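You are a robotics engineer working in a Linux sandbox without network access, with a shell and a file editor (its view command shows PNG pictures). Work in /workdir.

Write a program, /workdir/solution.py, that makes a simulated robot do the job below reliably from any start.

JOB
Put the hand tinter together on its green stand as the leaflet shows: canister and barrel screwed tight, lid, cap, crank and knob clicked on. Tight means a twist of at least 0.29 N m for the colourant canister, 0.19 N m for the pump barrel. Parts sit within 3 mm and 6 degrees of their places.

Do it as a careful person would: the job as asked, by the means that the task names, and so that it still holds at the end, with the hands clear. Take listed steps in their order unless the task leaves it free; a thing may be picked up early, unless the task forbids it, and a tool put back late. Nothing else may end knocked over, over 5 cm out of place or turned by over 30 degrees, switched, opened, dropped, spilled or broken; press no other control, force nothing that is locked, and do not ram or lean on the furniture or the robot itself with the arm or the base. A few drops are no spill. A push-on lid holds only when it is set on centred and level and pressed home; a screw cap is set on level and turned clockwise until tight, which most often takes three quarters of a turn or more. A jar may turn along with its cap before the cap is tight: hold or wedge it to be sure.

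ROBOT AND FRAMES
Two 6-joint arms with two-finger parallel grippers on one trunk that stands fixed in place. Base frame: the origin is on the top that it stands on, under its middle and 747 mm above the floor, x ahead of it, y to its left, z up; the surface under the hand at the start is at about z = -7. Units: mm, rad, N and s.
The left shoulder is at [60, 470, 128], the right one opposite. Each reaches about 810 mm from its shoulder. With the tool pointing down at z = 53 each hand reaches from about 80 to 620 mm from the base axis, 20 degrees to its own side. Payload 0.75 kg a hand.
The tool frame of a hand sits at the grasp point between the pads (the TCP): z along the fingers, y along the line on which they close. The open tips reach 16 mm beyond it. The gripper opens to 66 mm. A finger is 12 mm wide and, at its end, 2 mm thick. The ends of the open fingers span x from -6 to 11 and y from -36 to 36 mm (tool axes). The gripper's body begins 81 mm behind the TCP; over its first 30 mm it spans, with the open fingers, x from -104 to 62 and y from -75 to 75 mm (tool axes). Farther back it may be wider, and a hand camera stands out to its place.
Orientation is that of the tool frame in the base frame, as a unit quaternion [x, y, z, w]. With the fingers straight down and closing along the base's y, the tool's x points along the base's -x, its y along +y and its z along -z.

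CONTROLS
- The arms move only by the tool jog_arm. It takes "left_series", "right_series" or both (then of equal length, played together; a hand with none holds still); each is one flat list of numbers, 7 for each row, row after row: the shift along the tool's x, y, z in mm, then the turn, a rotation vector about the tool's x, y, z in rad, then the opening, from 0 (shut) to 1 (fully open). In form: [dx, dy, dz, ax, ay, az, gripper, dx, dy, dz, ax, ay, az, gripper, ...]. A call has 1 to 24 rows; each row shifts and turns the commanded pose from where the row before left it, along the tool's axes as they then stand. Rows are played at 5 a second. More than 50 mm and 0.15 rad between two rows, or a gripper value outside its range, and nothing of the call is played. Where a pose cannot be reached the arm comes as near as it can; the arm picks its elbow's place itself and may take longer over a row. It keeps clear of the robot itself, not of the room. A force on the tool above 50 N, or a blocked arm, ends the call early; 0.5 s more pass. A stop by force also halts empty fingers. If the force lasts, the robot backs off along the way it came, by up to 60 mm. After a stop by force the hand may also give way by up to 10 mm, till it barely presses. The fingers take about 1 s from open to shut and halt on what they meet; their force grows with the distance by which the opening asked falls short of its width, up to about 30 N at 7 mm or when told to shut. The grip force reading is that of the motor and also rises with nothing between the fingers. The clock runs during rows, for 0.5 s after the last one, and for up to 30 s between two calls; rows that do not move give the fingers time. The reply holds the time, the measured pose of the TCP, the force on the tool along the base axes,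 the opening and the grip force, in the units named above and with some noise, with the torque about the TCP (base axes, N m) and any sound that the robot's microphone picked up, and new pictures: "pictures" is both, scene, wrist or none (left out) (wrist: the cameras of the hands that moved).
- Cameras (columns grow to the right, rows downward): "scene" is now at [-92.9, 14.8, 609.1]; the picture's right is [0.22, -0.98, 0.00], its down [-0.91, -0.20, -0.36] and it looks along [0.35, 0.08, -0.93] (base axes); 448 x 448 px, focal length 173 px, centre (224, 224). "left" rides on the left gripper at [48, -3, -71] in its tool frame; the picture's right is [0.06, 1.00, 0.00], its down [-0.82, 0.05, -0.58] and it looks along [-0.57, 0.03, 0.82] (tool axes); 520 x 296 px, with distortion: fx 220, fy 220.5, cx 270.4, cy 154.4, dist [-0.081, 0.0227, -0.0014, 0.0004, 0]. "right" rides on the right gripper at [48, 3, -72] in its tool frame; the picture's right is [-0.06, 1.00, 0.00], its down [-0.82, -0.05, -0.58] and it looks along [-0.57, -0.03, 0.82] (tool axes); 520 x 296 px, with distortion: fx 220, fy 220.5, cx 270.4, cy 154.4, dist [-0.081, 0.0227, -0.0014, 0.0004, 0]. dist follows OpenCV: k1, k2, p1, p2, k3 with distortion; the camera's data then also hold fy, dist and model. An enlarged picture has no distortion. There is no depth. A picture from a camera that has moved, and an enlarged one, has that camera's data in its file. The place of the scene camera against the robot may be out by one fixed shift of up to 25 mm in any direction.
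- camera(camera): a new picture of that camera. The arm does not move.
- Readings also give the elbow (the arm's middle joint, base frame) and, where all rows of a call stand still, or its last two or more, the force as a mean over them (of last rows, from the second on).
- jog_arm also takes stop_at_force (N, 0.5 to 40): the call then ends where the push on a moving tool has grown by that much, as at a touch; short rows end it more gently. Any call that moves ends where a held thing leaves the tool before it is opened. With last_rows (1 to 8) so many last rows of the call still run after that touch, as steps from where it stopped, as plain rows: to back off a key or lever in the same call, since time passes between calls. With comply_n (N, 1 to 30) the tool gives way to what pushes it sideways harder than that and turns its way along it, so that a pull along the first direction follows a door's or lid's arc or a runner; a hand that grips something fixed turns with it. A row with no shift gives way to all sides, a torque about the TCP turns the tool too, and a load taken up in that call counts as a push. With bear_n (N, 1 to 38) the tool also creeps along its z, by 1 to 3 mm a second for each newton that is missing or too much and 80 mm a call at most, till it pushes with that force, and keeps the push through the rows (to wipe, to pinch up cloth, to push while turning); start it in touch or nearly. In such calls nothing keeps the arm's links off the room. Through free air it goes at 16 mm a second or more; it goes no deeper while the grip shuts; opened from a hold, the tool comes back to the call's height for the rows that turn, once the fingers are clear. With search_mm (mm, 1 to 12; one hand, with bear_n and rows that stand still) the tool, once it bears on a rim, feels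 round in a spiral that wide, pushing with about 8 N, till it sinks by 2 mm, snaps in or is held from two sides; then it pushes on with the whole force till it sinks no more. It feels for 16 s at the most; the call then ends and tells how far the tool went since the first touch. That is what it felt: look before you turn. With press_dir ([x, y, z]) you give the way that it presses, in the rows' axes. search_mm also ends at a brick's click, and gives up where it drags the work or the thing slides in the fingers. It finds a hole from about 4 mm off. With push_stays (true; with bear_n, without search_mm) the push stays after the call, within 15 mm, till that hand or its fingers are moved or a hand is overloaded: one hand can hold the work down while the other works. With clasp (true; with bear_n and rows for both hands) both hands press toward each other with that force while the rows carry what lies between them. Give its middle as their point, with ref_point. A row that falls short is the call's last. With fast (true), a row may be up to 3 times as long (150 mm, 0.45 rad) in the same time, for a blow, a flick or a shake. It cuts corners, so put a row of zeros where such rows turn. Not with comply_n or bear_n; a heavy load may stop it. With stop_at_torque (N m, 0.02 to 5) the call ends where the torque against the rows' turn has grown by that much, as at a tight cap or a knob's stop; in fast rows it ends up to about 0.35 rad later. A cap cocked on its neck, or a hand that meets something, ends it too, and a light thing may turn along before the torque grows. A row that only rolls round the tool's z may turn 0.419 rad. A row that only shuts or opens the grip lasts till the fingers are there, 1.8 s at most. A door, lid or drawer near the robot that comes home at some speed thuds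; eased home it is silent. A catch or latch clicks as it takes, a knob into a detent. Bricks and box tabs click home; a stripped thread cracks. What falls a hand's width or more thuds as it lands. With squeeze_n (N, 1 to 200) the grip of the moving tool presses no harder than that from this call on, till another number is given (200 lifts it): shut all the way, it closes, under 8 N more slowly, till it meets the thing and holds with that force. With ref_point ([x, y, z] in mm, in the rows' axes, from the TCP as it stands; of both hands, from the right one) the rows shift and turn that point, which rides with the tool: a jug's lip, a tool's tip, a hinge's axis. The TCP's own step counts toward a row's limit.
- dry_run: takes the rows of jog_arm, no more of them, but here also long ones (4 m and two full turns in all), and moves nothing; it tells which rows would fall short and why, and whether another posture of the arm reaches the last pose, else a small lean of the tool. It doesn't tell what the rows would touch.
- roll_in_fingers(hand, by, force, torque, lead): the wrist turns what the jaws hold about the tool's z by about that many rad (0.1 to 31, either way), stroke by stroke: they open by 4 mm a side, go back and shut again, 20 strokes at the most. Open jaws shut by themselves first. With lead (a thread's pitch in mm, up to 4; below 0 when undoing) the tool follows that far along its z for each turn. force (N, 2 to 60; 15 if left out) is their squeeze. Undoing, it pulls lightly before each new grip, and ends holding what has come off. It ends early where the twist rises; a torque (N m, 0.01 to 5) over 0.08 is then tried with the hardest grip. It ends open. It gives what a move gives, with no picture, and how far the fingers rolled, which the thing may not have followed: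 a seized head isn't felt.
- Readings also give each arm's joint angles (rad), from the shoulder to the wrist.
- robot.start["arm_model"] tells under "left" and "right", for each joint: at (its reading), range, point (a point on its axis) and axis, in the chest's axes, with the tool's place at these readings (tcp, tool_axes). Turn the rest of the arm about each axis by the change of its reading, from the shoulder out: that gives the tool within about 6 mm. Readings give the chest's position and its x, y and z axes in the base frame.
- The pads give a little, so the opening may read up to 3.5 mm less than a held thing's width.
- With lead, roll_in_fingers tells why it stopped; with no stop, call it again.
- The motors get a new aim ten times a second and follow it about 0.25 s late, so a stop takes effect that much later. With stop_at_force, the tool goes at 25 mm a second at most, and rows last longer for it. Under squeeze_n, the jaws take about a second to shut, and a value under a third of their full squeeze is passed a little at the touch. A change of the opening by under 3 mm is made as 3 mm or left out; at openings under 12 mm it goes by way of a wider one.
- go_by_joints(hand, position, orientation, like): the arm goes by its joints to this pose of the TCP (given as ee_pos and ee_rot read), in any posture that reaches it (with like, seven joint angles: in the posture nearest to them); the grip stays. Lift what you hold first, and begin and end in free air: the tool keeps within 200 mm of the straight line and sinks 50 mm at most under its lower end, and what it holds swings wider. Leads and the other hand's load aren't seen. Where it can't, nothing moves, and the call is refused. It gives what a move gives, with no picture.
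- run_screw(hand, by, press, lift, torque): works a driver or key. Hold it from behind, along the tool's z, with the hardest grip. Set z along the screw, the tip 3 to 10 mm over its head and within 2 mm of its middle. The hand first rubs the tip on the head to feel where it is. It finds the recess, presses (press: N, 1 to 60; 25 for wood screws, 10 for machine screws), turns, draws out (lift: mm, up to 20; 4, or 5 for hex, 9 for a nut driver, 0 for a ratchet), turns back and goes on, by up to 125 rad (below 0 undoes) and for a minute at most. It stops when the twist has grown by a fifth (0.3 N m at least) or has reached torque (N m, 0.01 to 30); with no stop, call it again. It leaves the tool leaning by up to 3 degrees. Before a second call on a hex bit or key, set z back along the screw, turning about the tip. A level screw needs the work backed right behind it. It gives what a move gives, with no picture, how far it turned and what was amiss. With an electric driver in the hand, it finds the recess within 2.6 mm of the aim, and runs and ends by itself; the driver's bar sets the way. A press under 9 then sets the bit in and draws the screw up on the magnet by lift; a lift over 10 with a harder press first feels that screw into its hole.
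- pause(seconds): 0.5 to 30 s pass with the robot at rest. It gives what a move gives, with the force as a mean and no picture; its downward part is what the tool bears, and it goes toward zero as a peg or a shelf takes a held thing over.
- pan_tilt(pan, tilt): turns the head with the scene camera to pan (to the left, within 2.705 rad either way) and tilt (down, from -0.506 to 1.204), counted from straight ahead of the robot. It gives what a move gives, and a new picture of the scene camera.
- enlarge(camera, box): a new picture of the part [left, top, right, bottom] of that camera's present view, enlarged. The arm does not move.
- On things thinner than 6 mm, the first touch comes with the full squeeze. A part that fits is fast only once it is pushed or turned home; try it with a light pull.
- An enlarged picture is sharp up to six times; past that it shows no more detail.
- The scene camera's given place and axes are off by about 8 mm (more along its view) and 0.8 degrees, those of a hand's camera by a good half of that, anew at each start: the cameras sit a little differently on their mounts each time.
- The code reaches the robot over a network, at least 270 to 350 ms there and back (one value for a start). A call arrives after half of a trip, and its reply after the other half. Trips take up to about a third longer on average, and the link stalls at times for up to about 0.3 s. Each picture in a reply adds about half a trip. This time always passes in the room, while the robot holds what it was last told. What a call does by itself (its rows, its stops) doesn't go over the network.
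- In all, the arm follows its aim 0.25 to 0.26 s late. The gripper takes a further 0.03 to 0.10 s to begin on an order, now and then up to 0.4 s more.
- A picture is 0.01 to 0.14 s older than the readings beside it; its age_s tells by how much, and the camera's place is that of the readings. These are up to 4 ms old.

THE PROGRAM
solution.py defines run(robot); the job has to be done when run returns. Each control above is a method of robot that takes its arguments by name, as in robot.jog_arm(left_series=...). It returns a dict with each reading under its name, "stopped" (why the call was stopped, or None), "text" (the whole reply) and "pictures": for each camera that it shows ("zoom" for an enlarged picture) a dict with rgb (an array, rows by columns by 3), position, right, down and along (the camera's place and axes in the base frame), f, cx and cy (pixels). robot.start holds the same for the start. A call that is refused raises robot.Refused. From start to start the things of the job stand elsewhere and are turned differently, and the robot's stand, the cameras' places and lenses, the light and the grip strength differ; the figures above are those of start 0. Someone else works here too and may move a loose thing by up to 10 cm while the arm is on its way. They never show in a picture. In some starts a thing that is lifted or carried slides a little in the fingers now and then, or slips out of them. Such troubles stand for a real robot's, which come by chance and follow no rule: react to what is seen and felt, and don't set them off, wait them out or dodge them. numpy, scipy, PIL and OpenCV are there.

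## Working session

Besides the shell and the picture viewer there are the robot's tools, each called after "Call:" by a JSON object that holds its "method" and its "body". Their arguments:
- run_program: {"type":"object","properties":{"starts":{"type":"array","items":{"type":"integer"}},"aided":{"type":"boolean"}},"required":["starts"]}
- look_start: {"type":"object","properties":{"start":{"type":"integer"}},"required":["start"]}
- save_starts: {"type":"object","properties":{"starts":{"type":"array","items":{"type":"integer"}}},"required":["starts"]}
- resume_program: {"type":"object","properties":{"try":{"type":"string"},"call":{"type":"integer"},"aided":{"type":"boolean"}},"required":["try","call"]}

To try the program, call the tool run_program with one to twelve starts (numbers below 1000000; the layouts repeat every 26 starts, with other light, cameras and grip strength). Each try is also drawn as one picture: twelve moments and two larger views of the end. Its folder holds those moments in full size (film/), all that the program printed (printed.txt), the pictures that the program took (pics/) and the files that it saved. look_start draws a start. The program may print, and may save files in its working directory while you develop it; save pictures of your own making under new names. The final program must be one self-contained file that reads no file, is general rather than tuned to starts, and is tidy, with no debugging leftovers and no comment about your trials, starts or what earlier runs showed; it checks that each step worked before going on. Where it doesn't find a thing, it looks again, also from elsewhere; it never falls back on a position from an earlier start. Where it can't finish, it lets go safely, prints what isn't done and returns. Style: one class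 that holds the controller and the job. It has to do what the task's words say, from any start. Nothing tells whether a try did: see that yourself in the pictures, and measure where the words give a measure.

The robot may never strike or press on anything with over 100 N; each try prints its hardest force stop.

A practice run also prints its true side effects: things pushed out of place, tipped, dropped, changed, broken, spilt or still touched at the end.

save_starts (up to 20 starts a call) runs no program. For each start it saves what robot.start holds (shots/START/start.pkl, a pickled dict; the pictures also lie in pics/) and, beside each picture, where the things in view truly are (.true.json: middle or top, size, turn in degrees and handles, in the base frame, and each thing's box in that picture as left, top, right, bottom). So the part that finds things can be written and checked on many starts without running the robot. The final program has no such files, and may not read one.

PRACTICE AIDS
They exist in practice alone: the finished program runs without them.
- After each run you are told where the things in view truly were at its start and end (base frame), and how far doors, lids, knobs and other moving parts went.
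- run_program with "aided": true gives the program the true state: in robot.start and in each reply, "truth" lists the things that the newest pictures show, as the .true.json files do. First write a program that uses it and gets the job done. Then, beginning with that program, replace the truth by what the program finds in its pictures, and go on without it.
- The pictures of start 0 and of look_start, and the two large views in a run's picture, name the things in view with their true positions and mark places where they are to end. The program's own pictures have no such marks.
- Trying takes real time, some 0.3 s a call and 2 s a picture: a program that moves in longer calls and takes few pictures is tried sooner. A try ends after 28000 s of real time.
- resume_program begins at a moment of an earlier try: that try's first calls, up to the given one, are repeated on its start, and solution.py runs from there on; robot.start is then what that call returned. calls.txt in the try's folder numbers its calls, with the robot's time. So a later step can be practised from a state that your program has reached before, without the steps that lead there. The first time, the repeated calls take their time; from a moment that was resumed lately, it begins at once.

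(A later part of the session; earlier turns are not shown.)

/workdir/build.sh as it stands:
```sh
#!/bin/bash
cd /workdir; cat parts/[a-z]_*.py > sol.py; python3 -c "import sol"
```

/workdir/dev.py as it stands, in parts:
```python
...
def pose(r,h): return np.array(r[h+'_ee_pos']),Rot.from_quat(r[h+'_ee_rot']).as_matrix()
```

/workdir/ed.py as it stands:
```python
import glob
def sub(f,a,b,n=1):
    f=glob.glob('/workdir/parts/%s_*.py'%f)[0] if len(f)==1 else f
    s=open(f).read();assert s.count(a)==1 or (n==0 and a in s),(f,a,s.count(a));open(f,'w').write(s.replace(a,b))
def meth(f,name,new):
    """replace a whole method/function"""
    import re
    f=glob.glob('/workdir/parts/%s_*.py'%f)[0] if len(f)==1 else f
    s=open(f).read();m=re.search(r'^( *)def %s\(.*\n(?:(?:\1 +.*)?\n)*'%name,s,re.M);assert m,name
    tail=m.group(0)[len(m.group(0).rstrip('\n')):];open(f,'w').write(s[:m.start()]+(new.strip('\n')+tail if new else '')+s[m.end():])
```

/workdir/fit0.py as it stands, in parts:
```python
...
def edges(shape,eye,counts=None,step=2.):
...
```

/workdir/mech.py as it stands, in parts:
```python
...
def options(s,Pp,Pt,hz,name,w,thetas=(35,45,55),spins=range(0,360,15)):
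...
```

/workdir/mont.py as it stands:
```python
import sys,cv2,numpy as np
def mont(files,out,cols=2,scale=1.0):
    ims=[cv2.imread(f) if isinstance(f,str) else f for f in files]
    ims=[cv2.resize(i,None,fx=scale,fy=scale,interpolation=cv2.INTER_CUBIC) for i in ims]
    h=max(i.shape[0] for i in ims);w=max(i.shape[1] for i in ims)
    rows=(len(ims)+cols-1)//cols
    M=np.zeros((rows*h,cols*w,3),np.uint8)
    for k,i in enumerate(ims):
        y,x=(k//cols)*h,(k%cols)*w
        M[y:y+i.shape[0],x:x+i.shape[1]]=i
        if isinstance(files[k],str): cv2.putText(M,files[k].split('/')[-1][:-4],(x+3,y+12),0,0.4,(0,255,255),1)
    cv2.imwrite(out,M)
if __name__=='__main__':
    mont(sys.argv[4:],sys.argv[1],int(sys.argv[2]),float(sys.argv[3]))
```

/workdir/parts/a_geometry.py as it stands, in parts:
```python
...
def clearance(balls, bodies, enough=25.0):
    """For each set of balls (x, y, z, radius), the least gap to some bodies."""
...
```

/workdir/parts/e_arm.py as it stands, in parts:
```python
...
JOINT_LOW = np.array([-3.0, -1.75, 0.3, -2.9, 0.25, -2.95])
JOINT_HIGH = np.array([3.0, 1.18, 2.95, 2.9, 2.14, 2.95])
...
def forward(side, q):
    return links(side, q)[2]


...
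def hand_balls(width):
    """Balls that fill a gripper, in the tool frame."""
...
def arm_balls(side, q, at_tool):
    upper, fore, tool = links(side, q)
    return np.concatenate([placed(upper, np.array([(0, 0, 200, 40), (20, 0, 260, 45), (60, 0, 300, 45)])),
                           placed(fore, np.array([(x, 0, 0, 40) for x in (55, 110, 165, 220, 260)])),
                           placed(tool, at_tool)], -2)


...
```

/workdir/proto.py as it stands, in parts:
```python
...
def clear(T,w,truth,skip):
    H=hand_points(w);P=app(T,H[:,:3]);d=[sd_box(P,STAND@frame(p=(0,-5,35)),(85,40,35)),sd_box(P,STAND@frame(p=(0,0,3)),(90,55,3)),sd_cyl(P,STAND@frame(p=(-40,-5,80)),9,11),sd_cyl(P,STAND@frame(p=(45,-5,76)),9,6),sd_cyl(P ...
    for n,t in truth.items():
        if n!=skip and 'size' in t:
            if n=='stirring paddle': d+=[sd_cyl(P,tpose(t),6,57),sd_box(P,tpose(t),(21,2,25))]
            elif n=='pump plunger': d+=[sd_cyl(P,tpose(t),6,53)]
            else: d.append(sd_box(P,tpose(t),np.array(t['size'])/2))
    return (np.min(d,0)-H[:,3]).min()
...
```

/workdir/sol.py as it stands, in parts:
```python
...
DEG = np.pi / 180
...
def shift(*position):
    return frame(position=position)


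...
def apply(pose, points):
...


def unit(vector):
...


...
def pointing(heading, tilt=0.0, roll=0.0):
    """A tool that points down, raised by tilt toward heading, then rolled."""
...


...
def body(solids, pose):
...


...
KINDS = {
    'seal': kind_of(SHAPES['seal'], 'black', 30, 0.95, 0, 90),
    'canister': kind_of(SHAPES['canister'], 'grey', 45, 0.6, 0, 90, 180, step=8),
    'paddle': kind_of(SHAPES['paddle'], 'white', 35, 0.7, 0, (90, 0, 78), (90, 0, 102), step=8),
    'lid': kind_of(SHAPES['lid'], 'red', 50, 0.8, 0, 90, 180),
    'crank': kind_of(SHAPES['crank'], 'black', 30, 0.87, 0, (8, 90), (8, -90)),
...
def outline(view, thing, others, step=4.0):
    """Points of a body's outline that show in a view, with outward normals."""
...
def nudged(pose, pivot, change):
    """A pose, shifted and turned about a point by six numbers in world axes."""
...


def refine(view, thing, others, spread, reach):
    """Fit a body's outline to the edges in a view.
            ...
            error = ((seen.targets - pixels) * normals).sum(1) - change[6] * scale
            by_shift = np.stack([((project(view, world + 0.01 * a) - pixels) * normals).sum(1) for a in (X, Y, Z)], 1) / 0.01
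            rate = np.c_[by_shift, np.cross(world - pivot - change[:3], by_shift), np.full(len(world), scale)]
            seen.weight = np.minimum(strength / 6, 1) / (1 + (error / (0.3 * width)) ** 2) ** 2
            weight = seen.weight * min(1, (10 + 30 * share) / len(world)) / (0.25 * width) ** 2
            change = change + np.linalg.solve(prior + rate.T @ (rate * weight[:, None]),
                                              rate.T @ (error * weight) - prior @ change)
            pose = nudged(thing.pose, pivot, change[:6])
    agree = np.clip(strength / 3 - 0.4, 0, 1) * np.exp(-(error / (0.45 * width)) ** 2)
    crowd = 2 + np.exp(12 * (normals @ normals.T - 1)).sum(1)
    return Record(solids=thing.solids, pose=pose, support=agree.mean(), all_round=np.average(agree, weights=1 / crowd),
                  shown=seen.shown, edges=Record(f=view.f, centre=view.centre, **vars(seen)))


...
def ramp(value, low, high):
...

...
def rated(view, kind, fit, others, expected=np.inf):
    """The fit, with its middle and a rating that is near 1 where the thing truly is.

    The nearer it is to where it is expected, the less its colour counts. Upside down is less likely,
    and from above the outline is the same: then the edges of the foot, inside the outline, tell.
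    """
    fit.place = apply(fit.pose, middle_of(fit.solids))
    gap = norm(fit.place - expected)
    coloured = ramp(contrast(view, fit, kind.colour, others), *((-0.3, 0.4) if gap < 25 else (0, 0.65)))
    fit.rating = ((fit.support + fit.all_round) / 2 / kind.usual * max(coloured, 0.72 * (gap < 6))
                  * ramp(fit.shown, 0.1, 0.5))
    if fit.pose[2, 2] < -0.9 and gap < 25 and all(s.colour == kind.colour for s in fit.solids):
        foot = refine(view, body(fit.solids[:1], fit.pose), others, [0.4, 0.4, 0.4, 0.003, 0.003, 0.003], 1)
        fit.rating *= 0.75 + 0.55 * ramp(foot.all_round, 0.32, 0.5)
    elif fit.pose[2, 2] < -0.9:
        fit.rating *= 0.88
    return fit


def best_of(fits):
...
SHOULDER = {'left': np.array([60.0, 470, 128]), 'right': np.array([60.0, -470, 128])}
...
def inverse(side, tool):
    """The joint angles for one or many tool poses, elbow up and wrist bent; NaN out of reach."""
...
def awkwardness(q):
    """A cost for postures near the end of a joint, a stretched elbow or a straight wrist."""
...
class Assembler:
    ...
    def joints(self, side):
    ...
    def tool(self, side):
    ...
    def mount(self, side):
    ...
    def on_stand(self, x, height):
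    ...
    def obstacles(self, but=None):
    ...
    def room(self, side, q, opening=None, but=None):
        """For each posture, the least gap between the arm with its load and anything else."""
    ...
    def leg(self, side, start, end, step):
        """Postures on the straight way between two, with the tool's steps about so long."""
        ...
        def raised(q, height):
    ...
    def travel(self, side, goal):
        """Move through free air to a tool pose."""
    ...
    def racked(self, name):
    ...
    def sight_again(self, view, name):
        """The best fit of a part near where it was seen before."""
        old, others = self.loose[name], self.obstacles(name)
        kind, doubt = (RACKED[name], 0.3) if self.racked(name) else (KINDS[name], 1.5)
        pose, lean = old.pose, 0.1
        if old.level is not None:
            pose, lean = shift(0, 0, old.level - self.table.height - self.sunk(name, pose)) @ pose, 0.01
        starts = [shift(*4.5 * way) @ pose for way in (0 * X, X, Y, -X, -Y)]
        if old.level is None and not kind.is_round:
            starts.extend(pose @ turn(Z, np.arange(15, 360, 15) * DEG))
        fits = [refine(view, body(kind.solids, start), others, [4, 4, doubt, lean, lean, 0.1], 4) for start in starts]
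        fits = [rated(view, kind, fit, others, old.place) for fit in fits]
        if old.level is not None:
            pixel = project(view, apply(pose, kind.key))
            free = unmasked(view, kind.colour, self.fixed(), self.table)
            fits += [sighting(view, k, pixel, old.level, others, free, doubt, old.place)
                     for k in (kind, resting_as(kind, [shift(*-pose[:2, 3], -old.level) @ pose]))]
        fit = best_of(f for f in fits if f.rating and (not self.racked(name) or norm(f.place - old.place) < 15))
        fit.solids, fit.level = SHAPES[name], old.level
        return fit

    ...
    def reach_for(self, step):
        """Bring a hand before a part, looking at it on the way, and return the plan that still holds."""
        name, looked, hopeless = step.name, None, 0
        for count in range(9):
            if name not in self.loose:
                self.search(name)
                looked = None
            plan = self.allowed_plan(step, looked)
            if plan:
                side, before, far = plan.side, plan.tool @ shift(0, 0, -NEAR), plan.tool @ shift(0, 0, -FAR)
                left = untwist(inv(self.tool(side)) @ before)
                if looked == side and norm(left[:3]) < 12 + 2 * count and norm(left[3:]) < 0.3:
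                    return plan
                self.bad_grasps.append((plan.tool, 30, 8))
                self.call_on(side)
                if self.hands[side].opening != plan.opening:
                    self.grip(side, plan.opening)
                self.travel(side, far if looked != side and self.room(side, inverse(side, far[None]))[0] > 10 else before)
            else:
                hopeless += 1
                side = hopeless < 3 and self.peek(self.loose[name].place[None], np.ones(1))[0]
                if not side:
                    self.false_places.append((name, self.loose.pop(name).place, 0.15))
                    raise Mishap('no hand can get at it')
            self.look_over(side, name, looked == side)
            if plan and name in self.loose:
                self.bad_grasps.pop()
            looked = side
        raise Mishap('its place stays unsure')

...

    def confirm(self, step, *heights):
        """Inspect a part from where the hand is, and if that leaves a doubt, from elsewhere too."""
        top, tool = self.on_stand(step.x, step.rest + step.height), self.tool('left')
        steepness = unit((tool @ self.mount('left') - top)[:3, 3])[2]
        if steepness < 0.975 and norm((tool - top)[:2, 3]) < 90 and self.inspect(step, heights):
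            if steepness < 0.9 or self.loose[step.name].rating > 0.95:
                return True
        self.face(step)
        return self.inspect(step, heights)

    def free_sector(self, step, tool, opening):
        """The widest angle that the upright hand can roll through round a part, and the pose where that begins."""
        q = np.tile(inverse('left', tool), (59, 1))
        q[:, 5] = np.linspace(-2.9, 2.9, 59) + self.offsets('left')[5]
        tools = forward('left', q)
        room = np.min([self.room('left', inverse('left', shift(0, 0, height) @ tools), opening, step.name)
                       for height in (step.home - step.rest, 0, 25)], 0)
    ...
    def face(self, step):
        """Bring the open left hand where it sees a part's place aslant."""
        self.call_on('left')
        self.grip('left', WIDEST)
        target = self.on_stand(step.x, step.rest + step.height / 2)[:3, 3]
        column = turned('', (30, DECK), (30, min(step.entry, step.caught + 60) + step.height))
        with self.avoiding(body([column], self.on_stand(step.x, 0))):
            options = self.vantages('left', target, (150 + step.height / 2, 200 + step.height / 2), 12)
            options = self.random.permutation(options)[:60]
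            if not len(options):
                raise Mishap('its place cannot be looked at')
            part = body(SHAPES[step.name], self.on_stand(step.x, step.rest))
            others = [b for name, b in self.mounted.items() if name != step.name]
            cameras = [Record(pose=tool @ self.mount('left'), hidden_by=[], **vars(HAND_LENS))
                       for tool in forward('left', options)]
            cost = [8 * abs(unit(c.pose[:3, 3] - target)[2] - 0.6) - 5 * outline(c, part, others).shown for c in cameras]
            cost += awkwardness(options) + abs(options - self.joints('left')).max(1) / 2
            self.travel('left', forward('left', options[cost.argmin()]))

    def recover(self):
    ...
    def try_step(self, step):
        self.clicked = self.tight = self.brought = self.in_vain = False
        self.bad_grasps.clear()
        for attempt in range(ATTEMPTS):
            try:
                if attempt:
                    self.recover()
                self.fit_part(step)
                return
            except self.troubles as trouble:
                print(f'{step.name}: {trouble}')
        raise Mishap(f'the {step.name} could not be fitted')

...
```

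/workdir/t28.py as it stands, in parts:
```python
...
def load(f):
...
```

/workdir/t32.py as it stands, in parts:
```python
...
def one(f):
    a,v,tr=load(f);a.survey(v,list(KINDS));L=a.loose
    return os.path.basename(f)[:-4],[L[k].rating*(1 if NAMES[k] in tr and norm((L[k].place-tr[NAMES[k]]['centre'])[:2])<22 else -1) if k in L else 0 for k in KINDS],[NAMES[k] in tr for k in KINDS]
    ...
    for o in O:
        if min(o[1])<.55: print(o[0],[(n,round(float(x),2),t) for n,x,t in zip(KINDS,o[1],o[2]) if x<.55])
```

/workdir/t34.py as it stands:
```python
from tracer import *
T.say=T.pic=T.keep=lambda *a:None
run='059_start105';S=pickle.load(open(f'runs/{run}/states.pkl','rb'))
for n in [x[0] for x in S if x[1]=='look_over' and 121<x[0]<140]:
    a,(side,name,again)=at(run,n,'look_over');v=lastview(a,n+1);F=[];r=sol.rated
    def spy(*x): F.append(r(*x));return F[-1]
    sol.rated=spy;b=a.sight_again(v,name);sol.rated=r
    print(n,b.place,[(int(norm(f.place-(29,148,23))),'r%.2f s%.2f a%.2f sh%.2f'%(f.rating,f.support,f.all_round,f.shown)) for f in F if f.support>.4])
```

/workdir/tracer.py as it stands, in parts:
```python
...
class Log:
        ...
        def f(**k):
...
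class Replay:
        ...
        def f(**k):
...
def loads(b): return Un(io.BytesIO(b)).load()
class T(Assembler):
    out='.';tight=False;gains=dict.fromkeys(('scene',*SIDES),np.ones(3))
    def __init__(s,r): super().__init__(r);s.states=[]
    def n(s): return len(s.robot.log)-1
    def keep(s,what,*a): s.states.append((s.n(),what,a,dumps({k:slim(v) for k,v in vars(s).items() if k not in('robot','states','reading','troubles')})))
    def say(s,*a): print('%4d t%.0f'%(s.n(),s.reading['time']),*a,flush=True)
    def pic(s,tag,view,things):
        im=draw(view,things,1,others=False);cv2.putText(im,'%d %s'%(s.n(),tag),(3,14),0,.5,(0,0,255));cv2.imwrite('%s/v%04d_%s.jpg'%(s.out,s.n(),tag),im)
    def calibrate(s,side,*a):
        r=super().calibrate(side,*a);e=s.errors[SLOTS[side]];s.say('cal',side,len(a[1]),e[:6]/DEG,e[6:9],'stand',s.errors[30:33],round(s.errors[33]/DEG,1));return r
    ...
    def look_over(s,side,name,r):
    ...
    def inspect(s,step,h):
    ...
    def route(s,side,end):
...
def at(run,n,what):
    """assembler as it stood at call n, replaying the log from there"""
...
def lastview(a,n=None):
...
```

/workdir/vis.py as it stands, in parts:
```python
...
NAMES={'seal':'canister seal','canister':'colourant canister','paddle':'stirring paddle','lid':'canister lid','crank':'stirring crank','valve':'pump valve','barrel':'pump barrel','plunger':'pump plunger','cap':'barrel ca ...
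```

```bash
cd /workdir/runs/059_start123 && sed -n 98,115p trace.txt | cut -c1-170; python3 ../../mont.py /tmp/m.jpg 2 1 v0414_inspect.jpg v0418_inspect.jpg v0511_inspect.jpg v0433_look.jpg; cd /workdir; cat parts/f_control.py | sed -n 75,319p
```

```text
 459 t828 survey left {'valve': None}
 463 t840 survey left {'valve': None}
 467 t851 survey left {'valve': None}
 471 t860 survey left {'valve': None}
 474 t866 survey left {'valve': None}
 477 t873 survey left {'valve': None}
 480 t880 survey left {'valve': None}
 484 t892 survey left {'valve': None}
 488 t905 survey left {'valve': None}
 492 t913 survey left {'valve': None}
 496 t923 survey left {'valve': None}
 502 t938 survey left {'valve': None}
 503 t941   slow route 1.6
 503 t941   slow route 2.6
valve: there is no free way
 504 t946 STEP valve 1441s
valve: there is no free way
 506 t951 STEP valve 1447s
        self.table = Record(height=NOMINAL[32], rim=None)
        self.trunk = [body(POLE, np.eye(4))] + [body(ARM_FOOT, shift(*SHOULDER[side][:2], 0)) for side in SIDES]
        self.furniture, self.limits, self.rack, self.loose, self.mounted = [], [], [], {}, {}
        self.last_seen, self.false_places, self.bad_grasps = {}, [], []
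        self.clicked = self.tight = self.brought = self.in_vain = False
        self.random = np.random.default_rng(0)

    # ------------------------------------------------------------ state

    def joints(self, side):
        return joints_in(self.reading, side) + self.offsets(side)

    def offsets(self, side):
        return self.errors[SLOTS[side][:6]]

    def read_tool(self, side):
        return frame(forward(side, joints_in(self.reading, side))[:3, :3], self.reading[side + '_ee_pos'])

    def tool(self, side):
        read = forward(side, joints_in(self.reading, side))
        return forward(side, self.joints(side)) @ inv(read) @ self.read_tool(side)

    def mount(self, side):
        return self.hands[side].mount @ twist(self.errors[SLOTS[side][6:]])

    def foot_height(self, side):
        return (self.tool(side) @ self.hands[side].load.pose)[2, 3]

    def on_stand(self, x, height):
        return shift(*self.bias) @ stand_pose(self.errors) @ shift(x, 0, height)

    def fixed(self):
        return [*self.trunk, *self.furniture, *self.rack, *self.mounted.values()]

    def obstacles(self, but=None):
        return self.fixed() + [part for name, part in self.loose.items() if name != but]

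    def reaches(self, side, q):
        return np.all((q - self.offsets(side) > JOINT_LOW) & (q - self.offsets(side) < JOINT_HIGH), -1)

    def room(self, side, q, opening=None, but=None):
        """For each posture, the least gap between the arm with its load and anything else."""
        hand = self.hands[side]
        at_tool = hand_balls(self.reading[side + '_width'] if opening is None else opening)
        if hand.load:
            at_tool = np.vstack([at_tool, placed(hand.load.pose, skin(hand.load.solids))])
        gaps, valid = np.full(len(q), -np.inf), self.reaches(side, q)
        balls = arm_balls(side, q[valid], at_tool)
        above = (balls[..., 2] - balls[..., 3]).min(-1) - self.table.height
        gaps[valid] = np.minimum(clearance(balls, self.obstacles(but) + self.limits), above)
        return gaps

    # ------------------------------------------------------------ motion

    def take_in(self, side, reading):
        """Keep the reply to a move. Tells whether a stop that was asked for came."""
        hand, self.reading, stopped = self.hands[side], reading, reading['stopped'] or ''
        self.clicked |= bool(re.search('heard:.*(snap|click)', reading['text']))
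        if stopped or 'short by' in reading['text']:
            hand.command = None
        if hand.load and ('left the tool' in stopped or reading[side + '_width'] < hand.load.width / 2):
            self.last_seen[hand.load.name], hand.load = self.tool(side)[:3, 3], None
            raise Mishap('it slipped out of the fingers')
        if 'passed its limit' in stopped or 'blocked' in stopped:
            raise Mishap('the hand met something')
        return bool(stopped)

    def jog(self, side, rows, **options):
        """Play rows of six numbers. Tells whether a stop that was asked for came."""
        series = np.c_[rows, np.full(len(rows), self.hands[side].opening / WIDEST)]
        calls = [{side + '_series': series[first:first + 24].ravel().tolist()} for first in range(0, len(series), 24)]
        return any(self.take_in(side, self.robot.jog_arm(**call, **options)) for call in calls)

    def command_for(self, side, q, way):
        """The command that brings the joints to a posture when they come the given way."""
        hand = self.hands[side]
        return q - self.offsets(side) - lag(q, way) - hand.sag + way * hand.drag

    def anchor(self, side):
        """Rows count from the commanded pose. Where a stop has left that unknown, command a known one."""
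        hand = self.hands[side]
        if hand.command is None:
            command = self.command_for(side, self.joints(side), 0)
            pose = forward(side, command)
            try:
                self.take_in(side, self.robot.go_by_joints(
                    hand=side, position=pose[:3, 3].tolist(), like=np.insert(command * JOINT_SIGN[side], 2, 0).tolist(),
                    orientation=Rotation.from_matrix(pose[:3, :3]).as_quat().tolist()))
            except self.robot.Refused:
                command = joints_in(self.reading, side)
            hand.command = command

    def follow(self, side, path, free=False, **options):
        """Move through some postures, commanding each joint ahead by what it will lag.

        A move that ends in free air teaches how far that was off.
        """
        hand = self.hands[side]
        if np.isnan(path).any():
            raise Mishap('a pose is out of reach')
        self.anchor(side)
        start = last = self.joints(side)
        way, poses = np.zeros(6), [forward(side, hand.command)]
        for q in path:
            moves = abs(q - last) > DEAD_BAND
            way, last = np.where(moves, np.sign(q - last), way), np.where(moves, q, last)
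            hand.command = self.command_for(side, last, way)
            poses.extend(between(poses[-1], forward(side, hand.command), 45, 0.145))
        stopped = self.jog(side, [untwist(inv(a) @ b) for a, b in zip(poses, poses[1:])], **options)
        if free and hand.command is not None:
            q = self.joints(side)
            way = np.where(way, way, np.sign(q - start) * (abs(q - start) > 2 * DEAD_BAND))
            surprise = np.clip(self.command_for(side, q, way) - hand.command, -0.015, 0.015) * abs(way)
            hand.sag = np.clip(hand.sag + 0.45 * surprise, -0.035, 0.035)
            hand.drag = np.clip(hand.drag - 0.15 * way * surprise, -0.003, 0.008)
        return stopped

    def glide(self, side, goal, step=10.0, **options):
        """Move the tool along a straight line."""
        return self.follow(side, inverse(side, between(self.tool(side), goal, step)), **options)

    def come_down(self, side, goal, **options):
        """Come to a pose from above, in ever shorter moves."""
        return any(self.glide(side, shift(0, 0, above) @ goal, 4, free=True, **options) for above in (12, 5, 0))

    def rock(self, side, drop):
        """Lower the hand by the shoulder alone, so that it keeps to one arc however the joints stick."""
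        step = np.eye(6)[1] * drop / norm((self.tool(side)[:3, 3] - SHOULDER[side])[:2])
        self.follow(side, self.joints(side) + np.outer((0.5, 1), step))

    def relax(self, side):
        self.follow(side, self.joints(side)[None])

    def take_aim(self, side, foot, target, free):
        """Hover with a point of the tool's frame where rocking will lower it exactly on a target."""
        for count in range(9 if free else 2):
            q, gap = self.joints(side), target - apply(self.tool(side), foot)
            rates = np.array([1e3 * apply(forward(side, q + d) - forward(side, q), foot) for d in 1e-3 * np.eye(6)])
            if norm(gap - rates[1] * gap[2] / rates[1, 2]) < 0.45 + 0.05 * count:
                return
            joints = max(([1, 3, 4], [1, 0, 4], [1, 0, 3]),
                         key=lambda j: abs(np.linalg.det(rates[j])) * (0.4 if 0 in j else 1))
            change = np.linalg.solve(rates[joints].T, gap)
            change[0] += POISE / rates[1, 2]
            change[0] *= abs(change[0] * rates[1, 2]) > 1.8
            q[joints] += np.clip(change, -0.04, 0.04)
            self.follow(side, q[None], free)

    def leg(self, side, start, end, step):
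        """Postures on the straight way between two, with the tool's steps about so long."""
        tools = forward(side, np.linspace(start, end, 9))
        length = max(norm(np.diff(tools[:, :3, 3], axis=0), axis=1).max(),
                     250 * max(map(angle_between, tools, tools[1:]))) * 8
        return np.linspace(start, end, int(length / step) + 2)

    def route(self, side, end):
        """The corners of a free way to a posture."""
        start = self.joints(side)
        margin = 1e-3 + np.zeros(6)
        start = np.clip(start, JOINT_LOW + self.offsets(side) + margin, JOINT_HIGH + self.offsets(side) - margin)
        first, last = self.room(side, np.array([start, end]))
        if last < -2:
            raise Mishap('there is no room for the hand')

        def raised(q, height):
            tool = forward(side, q)
            inward = unit((SHOULDER[side] - tool[:3, 3]) * (1, 1, 0))
            options = inverse(side, np.array([shift(*height * Z + back * inward) @ tool for back in (0, 40, 90)]))
            return list(options[self.reaches(side, options)][:1])

        def detours():
            yield []
            rise = forward(side, end)[2, 3] - forward(side, start)[2, 3]
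            for extra in (0, 50, 110, 180):
                yield raised((start + end) / 2, abs(rise) / 2 + extra + 20)
                yield raised(start, max(rise, 0) + extra) + raised(end, max(-rise, 0) + extra)
            for out, up in product((290, 210), (0, 60, 150)):
                tucked = inverse(side, shift(*SHOULDER[side] + (out, 0, 200)) @ pointing(0))
                yield (raised(start, up) + [np.r_[q[0], tucked[1:5], q[5]] for q in (start, end)] + raised(end, up))
            for _ in range(150):
                share, (up, over, down) = self.random.random(6), self.random.random(3) * (150, 250, 150)
                middle = start + (end - start) * share + self.random.normal(0, 0.25, 6)
                yield raised(start, up) + raised(middle, over) + raised(end, down)

        best = (-np.inf, None)
        for count, corners in enumerate(detours()):
            corners = [start, *corners, end]
            path = np.vstack([self.leg(side, a, b, 12)[1:] for a, b in zip(corners, corners[1:])])
            gone = 12 * np.arange(len(path))
            wanted = np.minimum(np.minimum(first + 0.1 * gone, last + 0.1 * gone[::-1]) - 1, 22)
            spare = ((self.room(side, path) - wanted) / np.maximum(wanted, 4)).min()
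            best = max(best, (spare, corners), key=lambda b: b[0])
            if best[0] > -0.01 * min(count, 60):
                return best[1]
        raise Mishap('there is no free way')

    def travel(self, side, goal):
        """Move through free air to a tool pose."""
        corners = self.route(side, inverse(side, goal))
        for start, end in zip(corners, corners[1:]):
            if abs(end - start).max() > 0.003:
                shares = np.linspace(0, 1, len(self.leg(side, start, end, 24)) + 1)[1:, None]
                self.follow(side, start + (end - start) * (shares - np.sin(2 * np.pi * shares) / 16))
        if norm(self.tool(side)[:3, 3] - goal[:3, 3]) > 25:
            raise Mishap('the arm fell short')

    def grip(self, side, opening, **options):
        self.hands[side].opening = opening
        self.jog(side, np.zeros((1, 6)), **options)

    def bear(self, side, force, rows, goal):
        """Press straight down with a force, for the time of some rows.

        The push bends the arm aside, so the rows steer the tool back over a goal and to its attitude.
        """
        tool = self.tool(side)
        gap = np.clip(untwist(inv(tool) @ shift(0, 0, (tool - goal)[2, 3]) @ goal), -STEERING, STEERING)
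        self.jog(side, np.r_[np.tile(gap / 3, (3, 1)), np.zeros((rows - 3, 6))],
                 bear_n=force, press_dir=(-tool[2, :3]).tolist())
        self.hands[side].command = None

    def allows(self, side, goal):
        """Whether the robot lets the hand come so near to its own body."""
        self.anchor(side)
        command = self.command_for(side, inverse(side, goal), 0)
        row = untwist(inv(forward(side, self.hands[side].command)) @ shift(0, 0, -5) @ forward(side, command))
        text = self.robot.dry_run(**{side + '_series': [*row.tolist(), 1]})['text']
        return not ('body' in text and 'no clear posture' in text)

    def withdraw(self, side):
        """Draw the hand back along its fingers or upward, whichever has more room."""
        tool = self.tool(side)
        goals = [goal for d in (NEAR, NEAR / 2) for goal in (tool @ shift(0, 0, -d), shift(0, 0, d) @ tool)]
        rooms = [min(self.room(side, inverse(side, between(tool, goal, 6))).min(), 0) for goal in goals]
        if np.isfinite(max(rooms)):
            self.glide(side, goals[np.argmax(rooms)], 8)

    def park(self, side):
        if norm(self.tool(side)[:3, 3] - PARKED[side][:3, 3]) > 60:
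            self.travel(side, PARKED[side])

    def call_on(self, side):
        """Clear the other arm away."""
        self.park(SIDES[side == 'left'])
```

View /tmp/m.jpg

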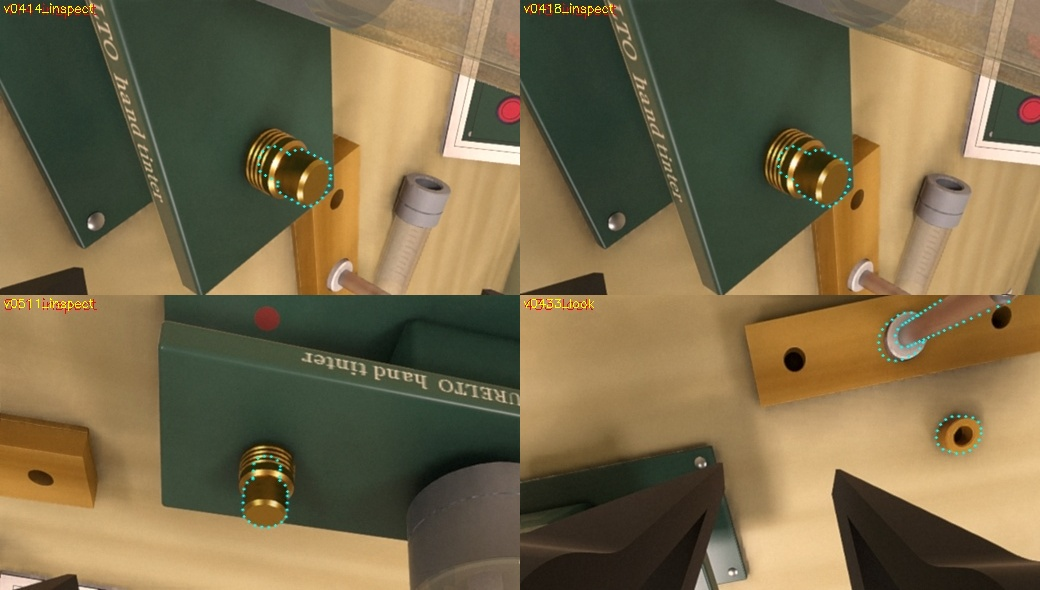

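```bash
cd /workdir && cat > t35.py <<'E'
from tracer import *
T.say=T.pic=T.keep=lambda *a:None
run='059_start123';S=pickle.load(open(f'runs/{run}/states.pkl','rb'))
for n in [x[0] for x in S if x[1]=='route']:
    a,(side,end)=at(run,n,'route');q=a.joints(side);np.set_printoptions(precision=2)
    print(n,side,q,end,a.tool(side)[:3,3],forward(side,end)[:3,3],a.room(side,np.array([q,end])))
    P=a.leg(side,q,end,40);print(a.room(side,P).round())
    b=arm_balls(side,P[:1],hand_balls(66));print([(o.solids[0].colour,o.pose[:3,3].round(),clearance(b,[o]).round()) for o in a.obstacles()+a.limits if clearance(b,[o])<35])
print(JOINT_LOW,JOINT_HIGH)
E
./py t35.py; sed -n '/^def inverse/,/^def /p' parts/e_arm.py parts/a_geometry.py
```

```text
503 left [-2.17  0.78  1.07  0.86  1.49 -1.87] [-1.46  0.54  1.22  0.04  0.51 -2.84] [-109.49  -46.38   85.96] [ 137.63 -178.55  170.36] [25. 25.]
[ 25.  11. -11. -29. -44. -51. -45. -63. -86. -84. -61. -38. -15.   8.  25.  25.]
[('black', array([0., 0., 0.]), array([25.])), ('black', array([ 60., 470.,   0.]), array([25.])), ('black', array([  60., -470.,    0.]), array([25.])), ('white', array([549., 174.,   2.]), array([25.])), ('white', array([ 576., -575.,    1.]), array([25.])), ('teal', array([0., 0., 0.]), array([25.])), ('teal', array([0., 0., 0.]), array([25.])), ('slate', array([ 60., 470.,  -2.]), array([25.])), ('slate', array([  60., -470.,   -2.]), array([25.])), ('wood', array([382., -48.,  -2.]), array([25.])), ('green', array([269., 167.,  -2.]), array([25.])), ('black', array([267., 207.,  68.]), array([25.])), ('grey', array([267., 207.,  76.]), array([25.])), ('white', array([267., 207.,  92.]), array([25.])), ('red', array([267., 207., 175.]), array([25.])), ('black', array([267., 207., 195.]), array([25.])), ('white',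 array([382., -48.,   2.]), array([25.])), ('red', array([ 151., -185.,   -2.]), array([25.])), ('yellow', array([319., -90.,  -2.]), array([25.])), ('grey', array([489., -34.,  17.]), array([25.])), ('blue', array([124., -88.,  16.]), array([25.])), ('', array([0., 0., 0.]), array([25.])), ('', array([680.,   0.,   0.]), array([25.]))]
503 left [-2.17  0.78  1.07  0.86  1.49 -1.87] [-1.46  0.54  1.22  0.04  0.51 -2.84] [-109.49  -46.38   85.96] [ 137.63 -178.55  170.36] [25. 25.]
[ 25.  11. -11. -29. -44. -51. -45. -63. -86. -84. -61. -38. -15.   8.  25.  25.]
[('black', array([0., 0., 0.]), array([25.])), ('black', array([ 60., 470.,   0.]), array([25.])), ('black', array([  60., -470.,    0.]), array([25.])), ('white', array([549., 174.,   2.]), array([25.])), ('white', array([ 576., -575.,    1.]), array([25.])), ('teal', array([0., 0., 0.]), array([25.])), ('teal', array([0., 0., 0.]), array([25.])), ('slate', array([ 60., 470.,  -2.]), array([25.])), ('slate', array([  60., -470.,   -2.]), array([25.])), ('wood', array([382., -48.,  -2.]), array([25.])), ('green', array([269., 167.,  -2.]), array([25.])), ('black', array([267., 207.,  68.]), array([25.])), ('grey', array([267., 207.,  76.]), array([25.])), ('white', array([267., 207.,  92.]), array([25.])), ('red', array([267., 207., 175.]), array([25.])), ('black', array([267., 207., 195.]), array([25.])), ('white', array([382., -48.,   2.]), array([25.])), ('red', array([ 151., -185.,   -2.]), array([25.])), ('yellow', array([319., -90.,  -2.]), array([25.])), ('grey', array([489., -34.,  17.]), array([25.])), ('blue', array([124., -88.,  16.]), array([25.])), ('', array([0., 0., 0.]), array([25.])), ('', array([680.,   0.,   0.]), array([25.]))]
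505 left [-2.24  0.77  0.98  0.84  1.6  -1.84] [-1.42  0.15  1.76  0.63  1.32 -1.11] [-141.44  -28.36  117.2 ] [229.8  110.81 152.27] [25.   18.14]
[ 25.  17. -17. -46. -63. -76. -93. -85. -56. -23.  10.  25.  18.]
[('black', array([0., 0., 0.]), array([25.])), ('black', array([ 60., 470.,   0.]), array([25.])), ('black', array([  60., -470.,    0.]), array([25.])), ('white', array([549., 174.,   2.]), array([25.])), ('white', array([ 576., -575.,    1.]), array([25.])), ('teal', array([0., 0., 0.]), array([25.])), ('teal', array([0., 0., 0.]), array([25.])), ('slate', array([ 60., 470.,  -2.]), array([25.])), ('slate', array([  60., -470.,   -2.]), array([25.])), ('', array([272., 122.,  -2.]), array([25.])), ('wood', array([382., -48.,  -2.]), array([25.])), ('green', array([269., 167.,  -2.]), array([25.])), ('black', array([267., 207.,  68.]), array([25.])), ('grey', array([267., 207.,  76.]), array([25.])), ('white', array([267., 207.,  92.]), array([25.])), ('red', array([267., 207., 175.]), array([25.])), ('black', array([267., 207., 195.]), array([25.])), ('white', array([382., -48.,   2.]), array([25.])), ('red', array([ 151., -185.,   -2.]), array([25.])), ('yellow', array([319., -90.,  -2.]), array([25.])), ('grey', array([489., -34.,  17.]), array([25.])), ('blue', array([124., -88.,  16.]), array([25.])), ('', array([0., 0., 0.]), array([25.])), ('', array([680.,   0.,   0.]), array([25.]))]
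[-3.   -1.75  0.3  -2.9   0.25 -2.95] [3.   1.18 2.95 2.9  2.14 2.95]
def inverse(side, tool):
    """The joint angles for one or many tool poses, elbow up and wrist bent; NaN out of reach."""
    x, y, z = np.moveaxis(tool[..., :3, 3] - tool[..., :3, 2] * HAND - SHOULDER[side], -1, 0)
    out, upper = np.hypot(x, y), norm(UPPER_ARM)
    span = np.hypot(out, z)
    rise = np.arctan2(out, z) - np.arccos((upper ** 2 + span ** 2 - FOREARM ** 2) / (2 * upper * span))
    fall = np.arctan2(out - upper * np.sin(rise), z - upper * np.cos(rise))
    swing, lift = np.arctan2(y, x), rise - np.arctan2(UPPER_ARM[0], UPPER_ARM[2])
    m = np.moveaxis(turn(Y, np.pi / 2 - fall) @ turn(Z, -swing) @ tool @ turn(Y, -np.pi / 2), (-2, -1), (0, 1))
    return np.stack([swing, lift, fall - lift, np.arctan2(m[1, 0], -m[2, 0]),
                     np.arccos(np.clip(m[0, 0], -1, 1)), np.arctan2(m[0, 1], m[0, 2])], -1)


def joints_in(reading, side):
```

```bash
cd /workdir && cat > /tmp/e.py <<'E'
from ed import *
sub('f','''        def detours():
''','''        def tucked(out):
            folded = inverse(side, shift(*SHOULDER[side] + (out, 0, 200)) @ pointing(0))
            return [np.r_[q[0], folded[1:5], q[5]] for q in (start, end)]

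        def detours():
''')
sub('f','''                tucked = inverse(side, shift(*SHOULDER[side] + (out, 0, 200)) @ pointing(0))
                yield (raised(start, up) + [np.r_[q[0], tucked[1:5], q[5]] for q in (start, end)] + raised(end, up))
''','''                yield raised(start, up) + tucked(out) + raised(end, up)
''')
sub('f','''                yield raised(start, up) + raised(middle, over) + raised(end, down)
''','''                yield raised(start, up) + raised(middle, over) + raised(end, down)
                leaving, coming = self.random.normal((start, end), 0.15)
                yield [leaving, *tucked(210 + over / 3), coming]
''')
sub('g','''        fit = best_of(f for f in fits if f.rating and (not self.racked(name) or norm(f.place - old.place) < 15))
''','''        for fit in fits:
            fit.shown = 1.0 if fit.rating and norm(fit.place - old.place) < 10 else fit.shown
        fit = best_of(f for f in fits if f.rating and (not self.racked(name) or norm(f.place - old.place) < 15))
''')
sub('g','''"""The best fit of a part near where it was seen before."""''','''"""The best fit of a part near where it was seen before. Just there, it need not show whole."""''')
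sub('h','''            self.look_over(side, name, looked == side)
            if plan and name in self.loose:
''','''            expected = self.loose[name].place
            self.look_over(side, name, looked == side)
            if plan and name in self.loose and norm(self.loose[name].place - expected) < 30:
''')
meth('h','confirm','''    def confirm(self, step, *heights):
        """Inspect a part from where the hand is, and if that leaves a doubt, from elsewhere too."""
        top, tool = self.on_stand(step.x, step.rest + step.height), self.tool('left')
        steepness = unit((tool @ self.mount('left') - top)[:3, 3])[2]
        if steepness < 0.975 and norm((tool - top)[:2, 3]) < 90 and self.inspect(step, heights):
            if steepness < 0.9 or self.loose[step.name].rating > 0.95:
                return True
        for _ in range(2):
            bearing = self.face(step)
            if self.inspect(step, heights):
                return True
            self.bad_bearings.append(bearing)
            if step.name in self.loose:
                break
        return False
''')
sub('h','''"""Bring the open left hand where it sees a part's place aslant."""''','''"""Bring the open left hand where it sees a part's place aslant. Returns the camera's bearing from there."""''')
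sub('h','''            cost = [8 * abs(unit(c.pose[:3, 3] - target)[2] - 0.6) - 5 * outline(c, part, others).shown for c in cameras]
            cost += awkwardness(options) + abs(options - self.joints('left')).max(1) / 2
            self.travel('left', forward('left', options[cost.argmin()]))
''','''            bearings = unit(np.array([camera.pose[:3, 3] for camera in cameras]) - target)
            cost = 8 * abs(bearings[:, 2] - 0.6) - [5 * outline(camera, part, others).shown for camera in cameras]
            cost += awkwardness(options) + abs(options - self.joints('left')).max(1) / 2
            cost += sum(2 * ramp(bearings @ bad, 0.75, 1) for bad in self.bad_bearings)
            self.travel('left', forward('left', options[cost.argmin()]))
        return bearings[cost.argmin()]
''')
sub('h','''        self.bad_grasps.clear()
''','''        self.bad_grasps, self.bad_bearings = [], []
''')
sub('f','''self.last_seen, self.false_places, self.bad_grasps = {}, [], []''','''self.last_seen, self.false_places, self.bad_grasps, self.bad_bearings = {}, [], [], []''')
E
./py /tmp/e.py && ./build.sh && sed -i "s/out='.';tight=False;/out='.';tight=False;bad_bearings=[];/" tracer.py && ./py t34.py | cut -c1-40; cat > t35.py <<'E'
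from tracer import *
T.say=T.pic=T.keep=lambda *a:None
run='059_start123';S=pickle.load(open(f'runs/{run}/states.pkl','rb'))
for n in [x[0] for x in S if x[1]=='route']:
    a,(side,end)=at(run,n,'route');t=time.time();c=a.route(side,end);print(len(c),time.time()-t,a.room(side,np.vstack([a.leg(side,x,y,12) for x,y in zip(c,c[1:])])).min())
E
./py t35.py; for r in 117 122 126; do echo == $r; grep -v '^      #' runs/059_start$r/trace.txt | grep -B5 -A7 -E '^[a-z]+: ' | cut -c1-150; done
```

```text
125 [ 29.7 145.9  23. ] [(2, 'r0.97 s0.6
130 [ 30.9 146.8  22.9] [(68, 'r0.71 s0.
135 [ 29.7 145.9  23. ] [(2, 'r0.95 s0.6
6 0.2275230884552002 25.0
6 0.21025514602661133 25.0
6 0.395733118057251 18.1360633049029
== 117
 126 t298   look canister r0.91 moved [ 39.  -60.    0.4] tilt 90 sunk 0.2
 130 t304   look canister r0.61 moved [-2.8  0.4 -0.7] tilt 90 sunk -0.5
 134 t308   look canister r0.75 moved [ 1.9 -2.8  0.1] tilt 90 sunk -0.5
 139 t314   look canister r0.90 moved [ 0.9 -0.5  0.5] tilt 90 sunk -0.1
 147 t325   take left score -4.3 slant 56 site 57 w 0.0 [ 49.1 158.7  31.8]
canister: the grip missed
 149 t329 STEP canister 483s
 149 t329 search canister
 157 t336 survey scene {'canister': 0.87, 'paddle': 0.93, 'lid': 0.91, 'crank': 1.03, 'valve': 1.02, 'barrel': 1.13, 'plunger': 0.93, 'cap': 1.11, 'co
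 163 t362   look canister r0.91 moved [ 1.1 -3.6 -0. ] tilt 90 sunk -0.2
 167 t366   look canister r1.05 moved [ 2.2 -0.4 -0.3] tilt 90 sunk -0.5
 176 t381   take left score 0.5 slant 56 site 79 w 55.2 [-11.7 253.9  36. ]
 179 t390   load r1.10 sh1.00 [ 1.  -0.4 -0.2] [ 0.1 -0.   0.5]
--
 354 t673   look crank r0.98 moved [-1.3 -0.2 -0.3] tilt 90 sunk -0.3
 354 t673   plan  left via [465. 390.] z1.0 -8.1 8.0s
 358 t681   look crank r0.92 moved [-0.2 -0.2 -0. ] tilt 90 sunk -0.4
 358 t681   plan  left via [465. 390.] z1.0 -7.9 14.2s
 366 t697   take left score -7.9 slant 40 site 14 w 29.9 [437.1 162.6  15.1]
crank: the fingers met something
 367 t700 STEP crank 1035s
 367 t700   plan  left via [360. 465.] z1.0 -20.0 6.6s
 372 t714   look crank r1.07 moved [0.6 0.7 0.1] tilt 90 sunk -0.3
 372 t714   plan  left via [360. 465.] z1.0 -8.0 5.3s
 376 t723   look crank r1.02 moved [0.2 0.  0.2] tilt 90 sunk -0.0
 376 t723   plan  left via [360. 465.] z1.0 -7.8 5.1s
 386 t742   take left score -7.8 slant 40 site 14 w 20.7 [438.5 158.6  20.8]
== 122
 249 t498   inspect True r1.11 s0.83 sh0.90 [-0.3 -0.4  0.5] [-0.5  0.3 -0.4] T [ 1. -4.] yaw-0 tilt0 foot96
 249 t498 STEP lid 781s
 255 t507   look lid r1.17 moved [-1.7  1.3 -0.2] tilt 0 sunk 0.3
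 259 t511   look lid r1.20 moved [ 0.2 -0.5  0.4] tilt 0 sunk 0.8
 267 t523   take left score 5.8 slant 0 site 15 w 0.0 [310.5 149.8  21.7]
lid: the grip missed
 269 t527 STEP lid 816s
 269 t527 search lid
 277 t535 survey scene {'lid': 0.86, 'crank': None, 'valve': 1.07, 'barrel': 1.06, 'plunger': 0.93, 'cap': 1.01, 'collar': 0.99, 'knob': 1.07}
 277 t535   plan  left via [330.  381.5] z0.1 -36.6 7.1s
 277 t535   plan -0.8 left via [330.  381.5] z0.1 -41.4 7.9s
 277 t535   plan 0.8 left via [330.  381.5] z0.1 -41.4 11.5s
 284 t581 survey left {'lid': None}
--
 390 t858 survey scene {'crank': None, 'valve': 1.09, 'barrel': 1.08, 'plunger': 0.87, 'cap': 1.02, 'collar': 0.98, 'knob': 1.09}
 393 t901 survey left {'crank': 0.96}
 398 t915   look crank r0.77 moved [ 1.3  0.9 -0.1] tilt 90 sunk 5.4
 402 t919   look crank r0.72 moved [ 0.3  0.1 -0.2] tilt 90 sunk 5.2
 410 t930   take left score -3.3 slant 40 site 14 w 0.0 [266.7 320.8  15.8]
crank: the grip missed
 412 t934 STEP crank 1514s
 412 t934 search crank
 420 t942 survey scene {'crank': None, 'valve': 1.07, 'barrel': 1.09, 'plunger': 0.92, 'cap': 1.01, 'collar': 0.99, 'knob': 1.07}
 435 t942 survey scene {'crank': None, 'valve': 1.09, 'barrel': 1.08, 'plunger': 0.87, 'cap': 1.02, 'collar': 0.97, 'knob': 1.09}
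 438 t986 survey left {'crank': 0.94}
 443 t997   look crank r0.94 moved [-0.1  0.2  0. ] tilt 90 sunk -0.4
 447 t1000   look crank r0.87 moved [ 0.5 -0.2 -0.2] tilt 90 sunk -0.6
== 126
 449 t835   look barrel r0.61 moved [  8.6 -11.4   0.2] tilt 93 sunk 20.2
 449 t835   plan  right via [  86.4 -183.6] z-0.0 -18.7 17.6s
 454 t848   look barrel r0.58 moved [-2.6 -1.7 -0.1] tilt 93 sunk 20.2
 454 t848   plan  right via [  86.4 -183.6] z-0.0 -18.4 8.4s
 462 t868   take right score -18.4 slant 90 site 52 w 0.0 [ 414.3 -122.8   41. ]
barrel: the grip missed
 464 t872 STEP barrel 1343s
 464 t872 search barrel
 472 t881 survey scene {'barrel': 0.79, 'plunger': 1.07, 'cap': 1.04, 'collar': 1.09, 'knob': 1.05}
 472 t881   plan  right via [  86.4 -183.6] z-0.0 -31.9 13.3s
 472 t881   plan -0.8 right via [  86.4 -183.6] z-0.0 -35.8 7.8s
 472 t881   plan 0.8 right via [  86.4 -183.6] z-0.0 -37.0 11.7s
 478 t925   look barrel r1.11 moved [ 2.4 -1.8 -0. ] tilt 93 sunk 0.1
```

```bash
cd /workdir && cat > /tmp/e.py <<'E'
from ed import *
sub('c','''    agree = np.clip(strength''','''    agree = seen.agree = np.clip(strength''')
E
./py /tmp/e.py && ./build.sh && cat > t36.py <<'E'
# tube agreement of true and flipped fits in hand views
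from tracer import *
from multiprocessing import Pool
T.say=T.pic=T.keep=lambda *a:None
def one(run):
    try: S=pickle.load(open(f'runs/{run}/states.pkl','rb'))
    except Exception: return []
    R=Replay(run);out=[]
    for n,what,args,st in S:
        if what!='look_over' or args[1] not in('canister','barrel'): continue
        L=Log(R);L.log=R.L[:n+1];a=T.__new__(T);vars(a).update(loads(st),robot=L,reading=[r for _,_,r in L.log if 'left_ee_pos' in r][-1]);name=args[1];k=KINDS[name]
        t=[t for t in R.L[n+1][2].get('truth',[]) if t['name']==NAMES[name]]
        if not t or not 60<t[0]['tilt']<120: continue
        v=lastview(a,n+1);f=a.sight_again(v,name)
        if f.rating<.3 or abs(f.pose[2,2])>.3: continue
        O=a.obstacles(name);c=apply(f.pose,k.key);F=[f]
        for ang in(180,):
            g=refine(v,body(k.solids,nudged(f.pose,c,np.r_[0,0,0,0,0,ang*DEG])),O,[8,8,1.5,.01,.01,.15],4.5)
            if g.shown: F.append(rated(v,k,g,O))
        for g in F:
            m=g.edges.points[:,2]>45;d=norm((g.place-t[0]['centre'])[:2])
            out.append((run,n,name,d<20,g.rating,g.edges.agree[m].sum()/max(m.sum(),1),m.sum(),g.edges.agree[~m].sum()/max((~m).sum(),1)))
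    return out
if __name__=='__main__':
    runs=[os.path.basename(r) for p in sys.argv[1:] for r in sorted(glob.glob('runs/'+p))]
    O=sum(Pool(2).map(one,runs,1),[]);np.set_printoptions(precision=2);pickle.dump(O,open('/tmp/tube.pkl','wb'))
    for tr in(True,False):
        A=np.array([o[4:] for o in O if o[3]==tr and (tr or o[4]>.55)]);print(tr,len(A));print(np.percentile(A,[0,2,10,25,50,75,90,100],axis=0).T)
E
time ./py t36.py '059*' '057*' '054*'
```

```text
True 194
[[  0.22   0.61   0.83   0.94   1.     1.09   1.18   1.29]
 [  0.     0.26   0.49   0.62   0.69   0.77   0.87   1.  ]
 [  0.    25.86  28.    43.    54.    69.    86.4  107.  ]
 [  0.25   0.39   0.53   0.57   0.6    0.68   0.72   0.94]]
False 112
[[ 0.55  0.56  0.58  0.64  0.8   0.89  0.93  1.15]
 [ 0.    0.    0.02  0.1   0.15  0.19  0.25  0.84]
 [ 0.    0.22 13.1  21.75 40.   49.   61.   90.  ]
 [ 0.5   0.55  0.57  0.59  0.69  0.72  0.76  0.85]]
real	1m7.088s
user	2m8.754s
sys	0m1.317s
```

```bash
cd /workdir && cat > /tmp/e.py <<'E'
from ed import *
sub('d','''    if fit.pose[2, 2] < -0.9 and gap < 25''','''    if fit.rating and fit.solids[-1].colour == 'clear':
        tube = fit.edges.agree[fit.edges.points[:, 2] > 45]
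        fit.rating *= 0.6 + 0.4 * ramp(tube.sum() / (len(tube) + 1) / fit.support, 0.3, 0.65)
    if fit.pose[2, 2] < -0.9 and gap < 25''')
sub('d','''    The nearer it is to where it is expected, the less its colour counts. Upside down is less likely,
    and from above the outline is the same: then the edges of the foot, inside the outline, tell.
''','''    The nearer it is to where it is expected, the less its colour counts. A clear tube shows by its
    edges alone, so these must be there. Upside down is less likely, and from above the outline is
    the same: then the edges of the foot, inside the outline, tell.
''')
E
./py /tmp/e.py && ./build.sh && ./py t36.py '059*' '057*' '054*' && sed -i 's/a.survey(v,list(KINDS))/a.survey(v,sys.argv[1:] or list(KINDS))/; s/ if x<.55\])/ if x<.55 and n in (sys.argv[1:] or KINDS)])/; s/if min(o\[1\])<.55:/if min(x for n,x in zip(KINDS,o[1]) if n in (sys.argv[1:] or KINDS))<.55:/' t32.py && time ./py t32.py barrel canister
```

```text
True 194
[[  0.13   0.61   0.84   0.94   1.     1.09   1.18   1.29]
 [  0.     0.3    0.51   0.62   0.69   0.77   0.87   1.  ]
 [  0.    25.86  28.    43.    54.    69.    86.4  107.  ]
 [  0.25   0.39   0.53   0.57   0.6    0.68   0.72   0.94]]
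False 36
[[ 0.55  0.55  0.56  0.58  0.6   0.66  0.76  0.82]
 [ 0.    0.01  0.1   0.18  0.19  0.27  0.36  0.84]
 [ 1.    1.7  14.5  24.5  36.   48.   48.   49.  ]
 [ 0.5   0.53  0.58  0.67  0.71  0.74  0.77  0.82]]
66 ['seal', 'canister', 'paddle', 'lid', 'crank', 'valve', 'barrel', 'plunger', 'cap', 'collar', 'knob']
[[0.   0.   0.87 0.   0.   0.   0.   0.87 0.   0.   0.  ]
 [0.   0.53 0.94 0.   0.   0.   0.52 0.94 0.   0.   0.  ]
 [0.   0.96 1.02 0.   0.   0.   1.04 1.02 0.   0.   0.  ]]
050_start32 [('canister', 0.0, True)]
050_start55 [('barrel', 0.49, True)]
051_start79 [('canister', 0.52, True)]
051_start83 [('canister', 0.0, True), ('barrel', 0.0, True)]
051_start85 [('canister', 0.0, True)]
054_start46 [('barrel', 0.0, True)]
057_start107 [('barrel', 0.51, True)]
real	2m26.762s
user	4m48.266s
sys	0m0.563s
```

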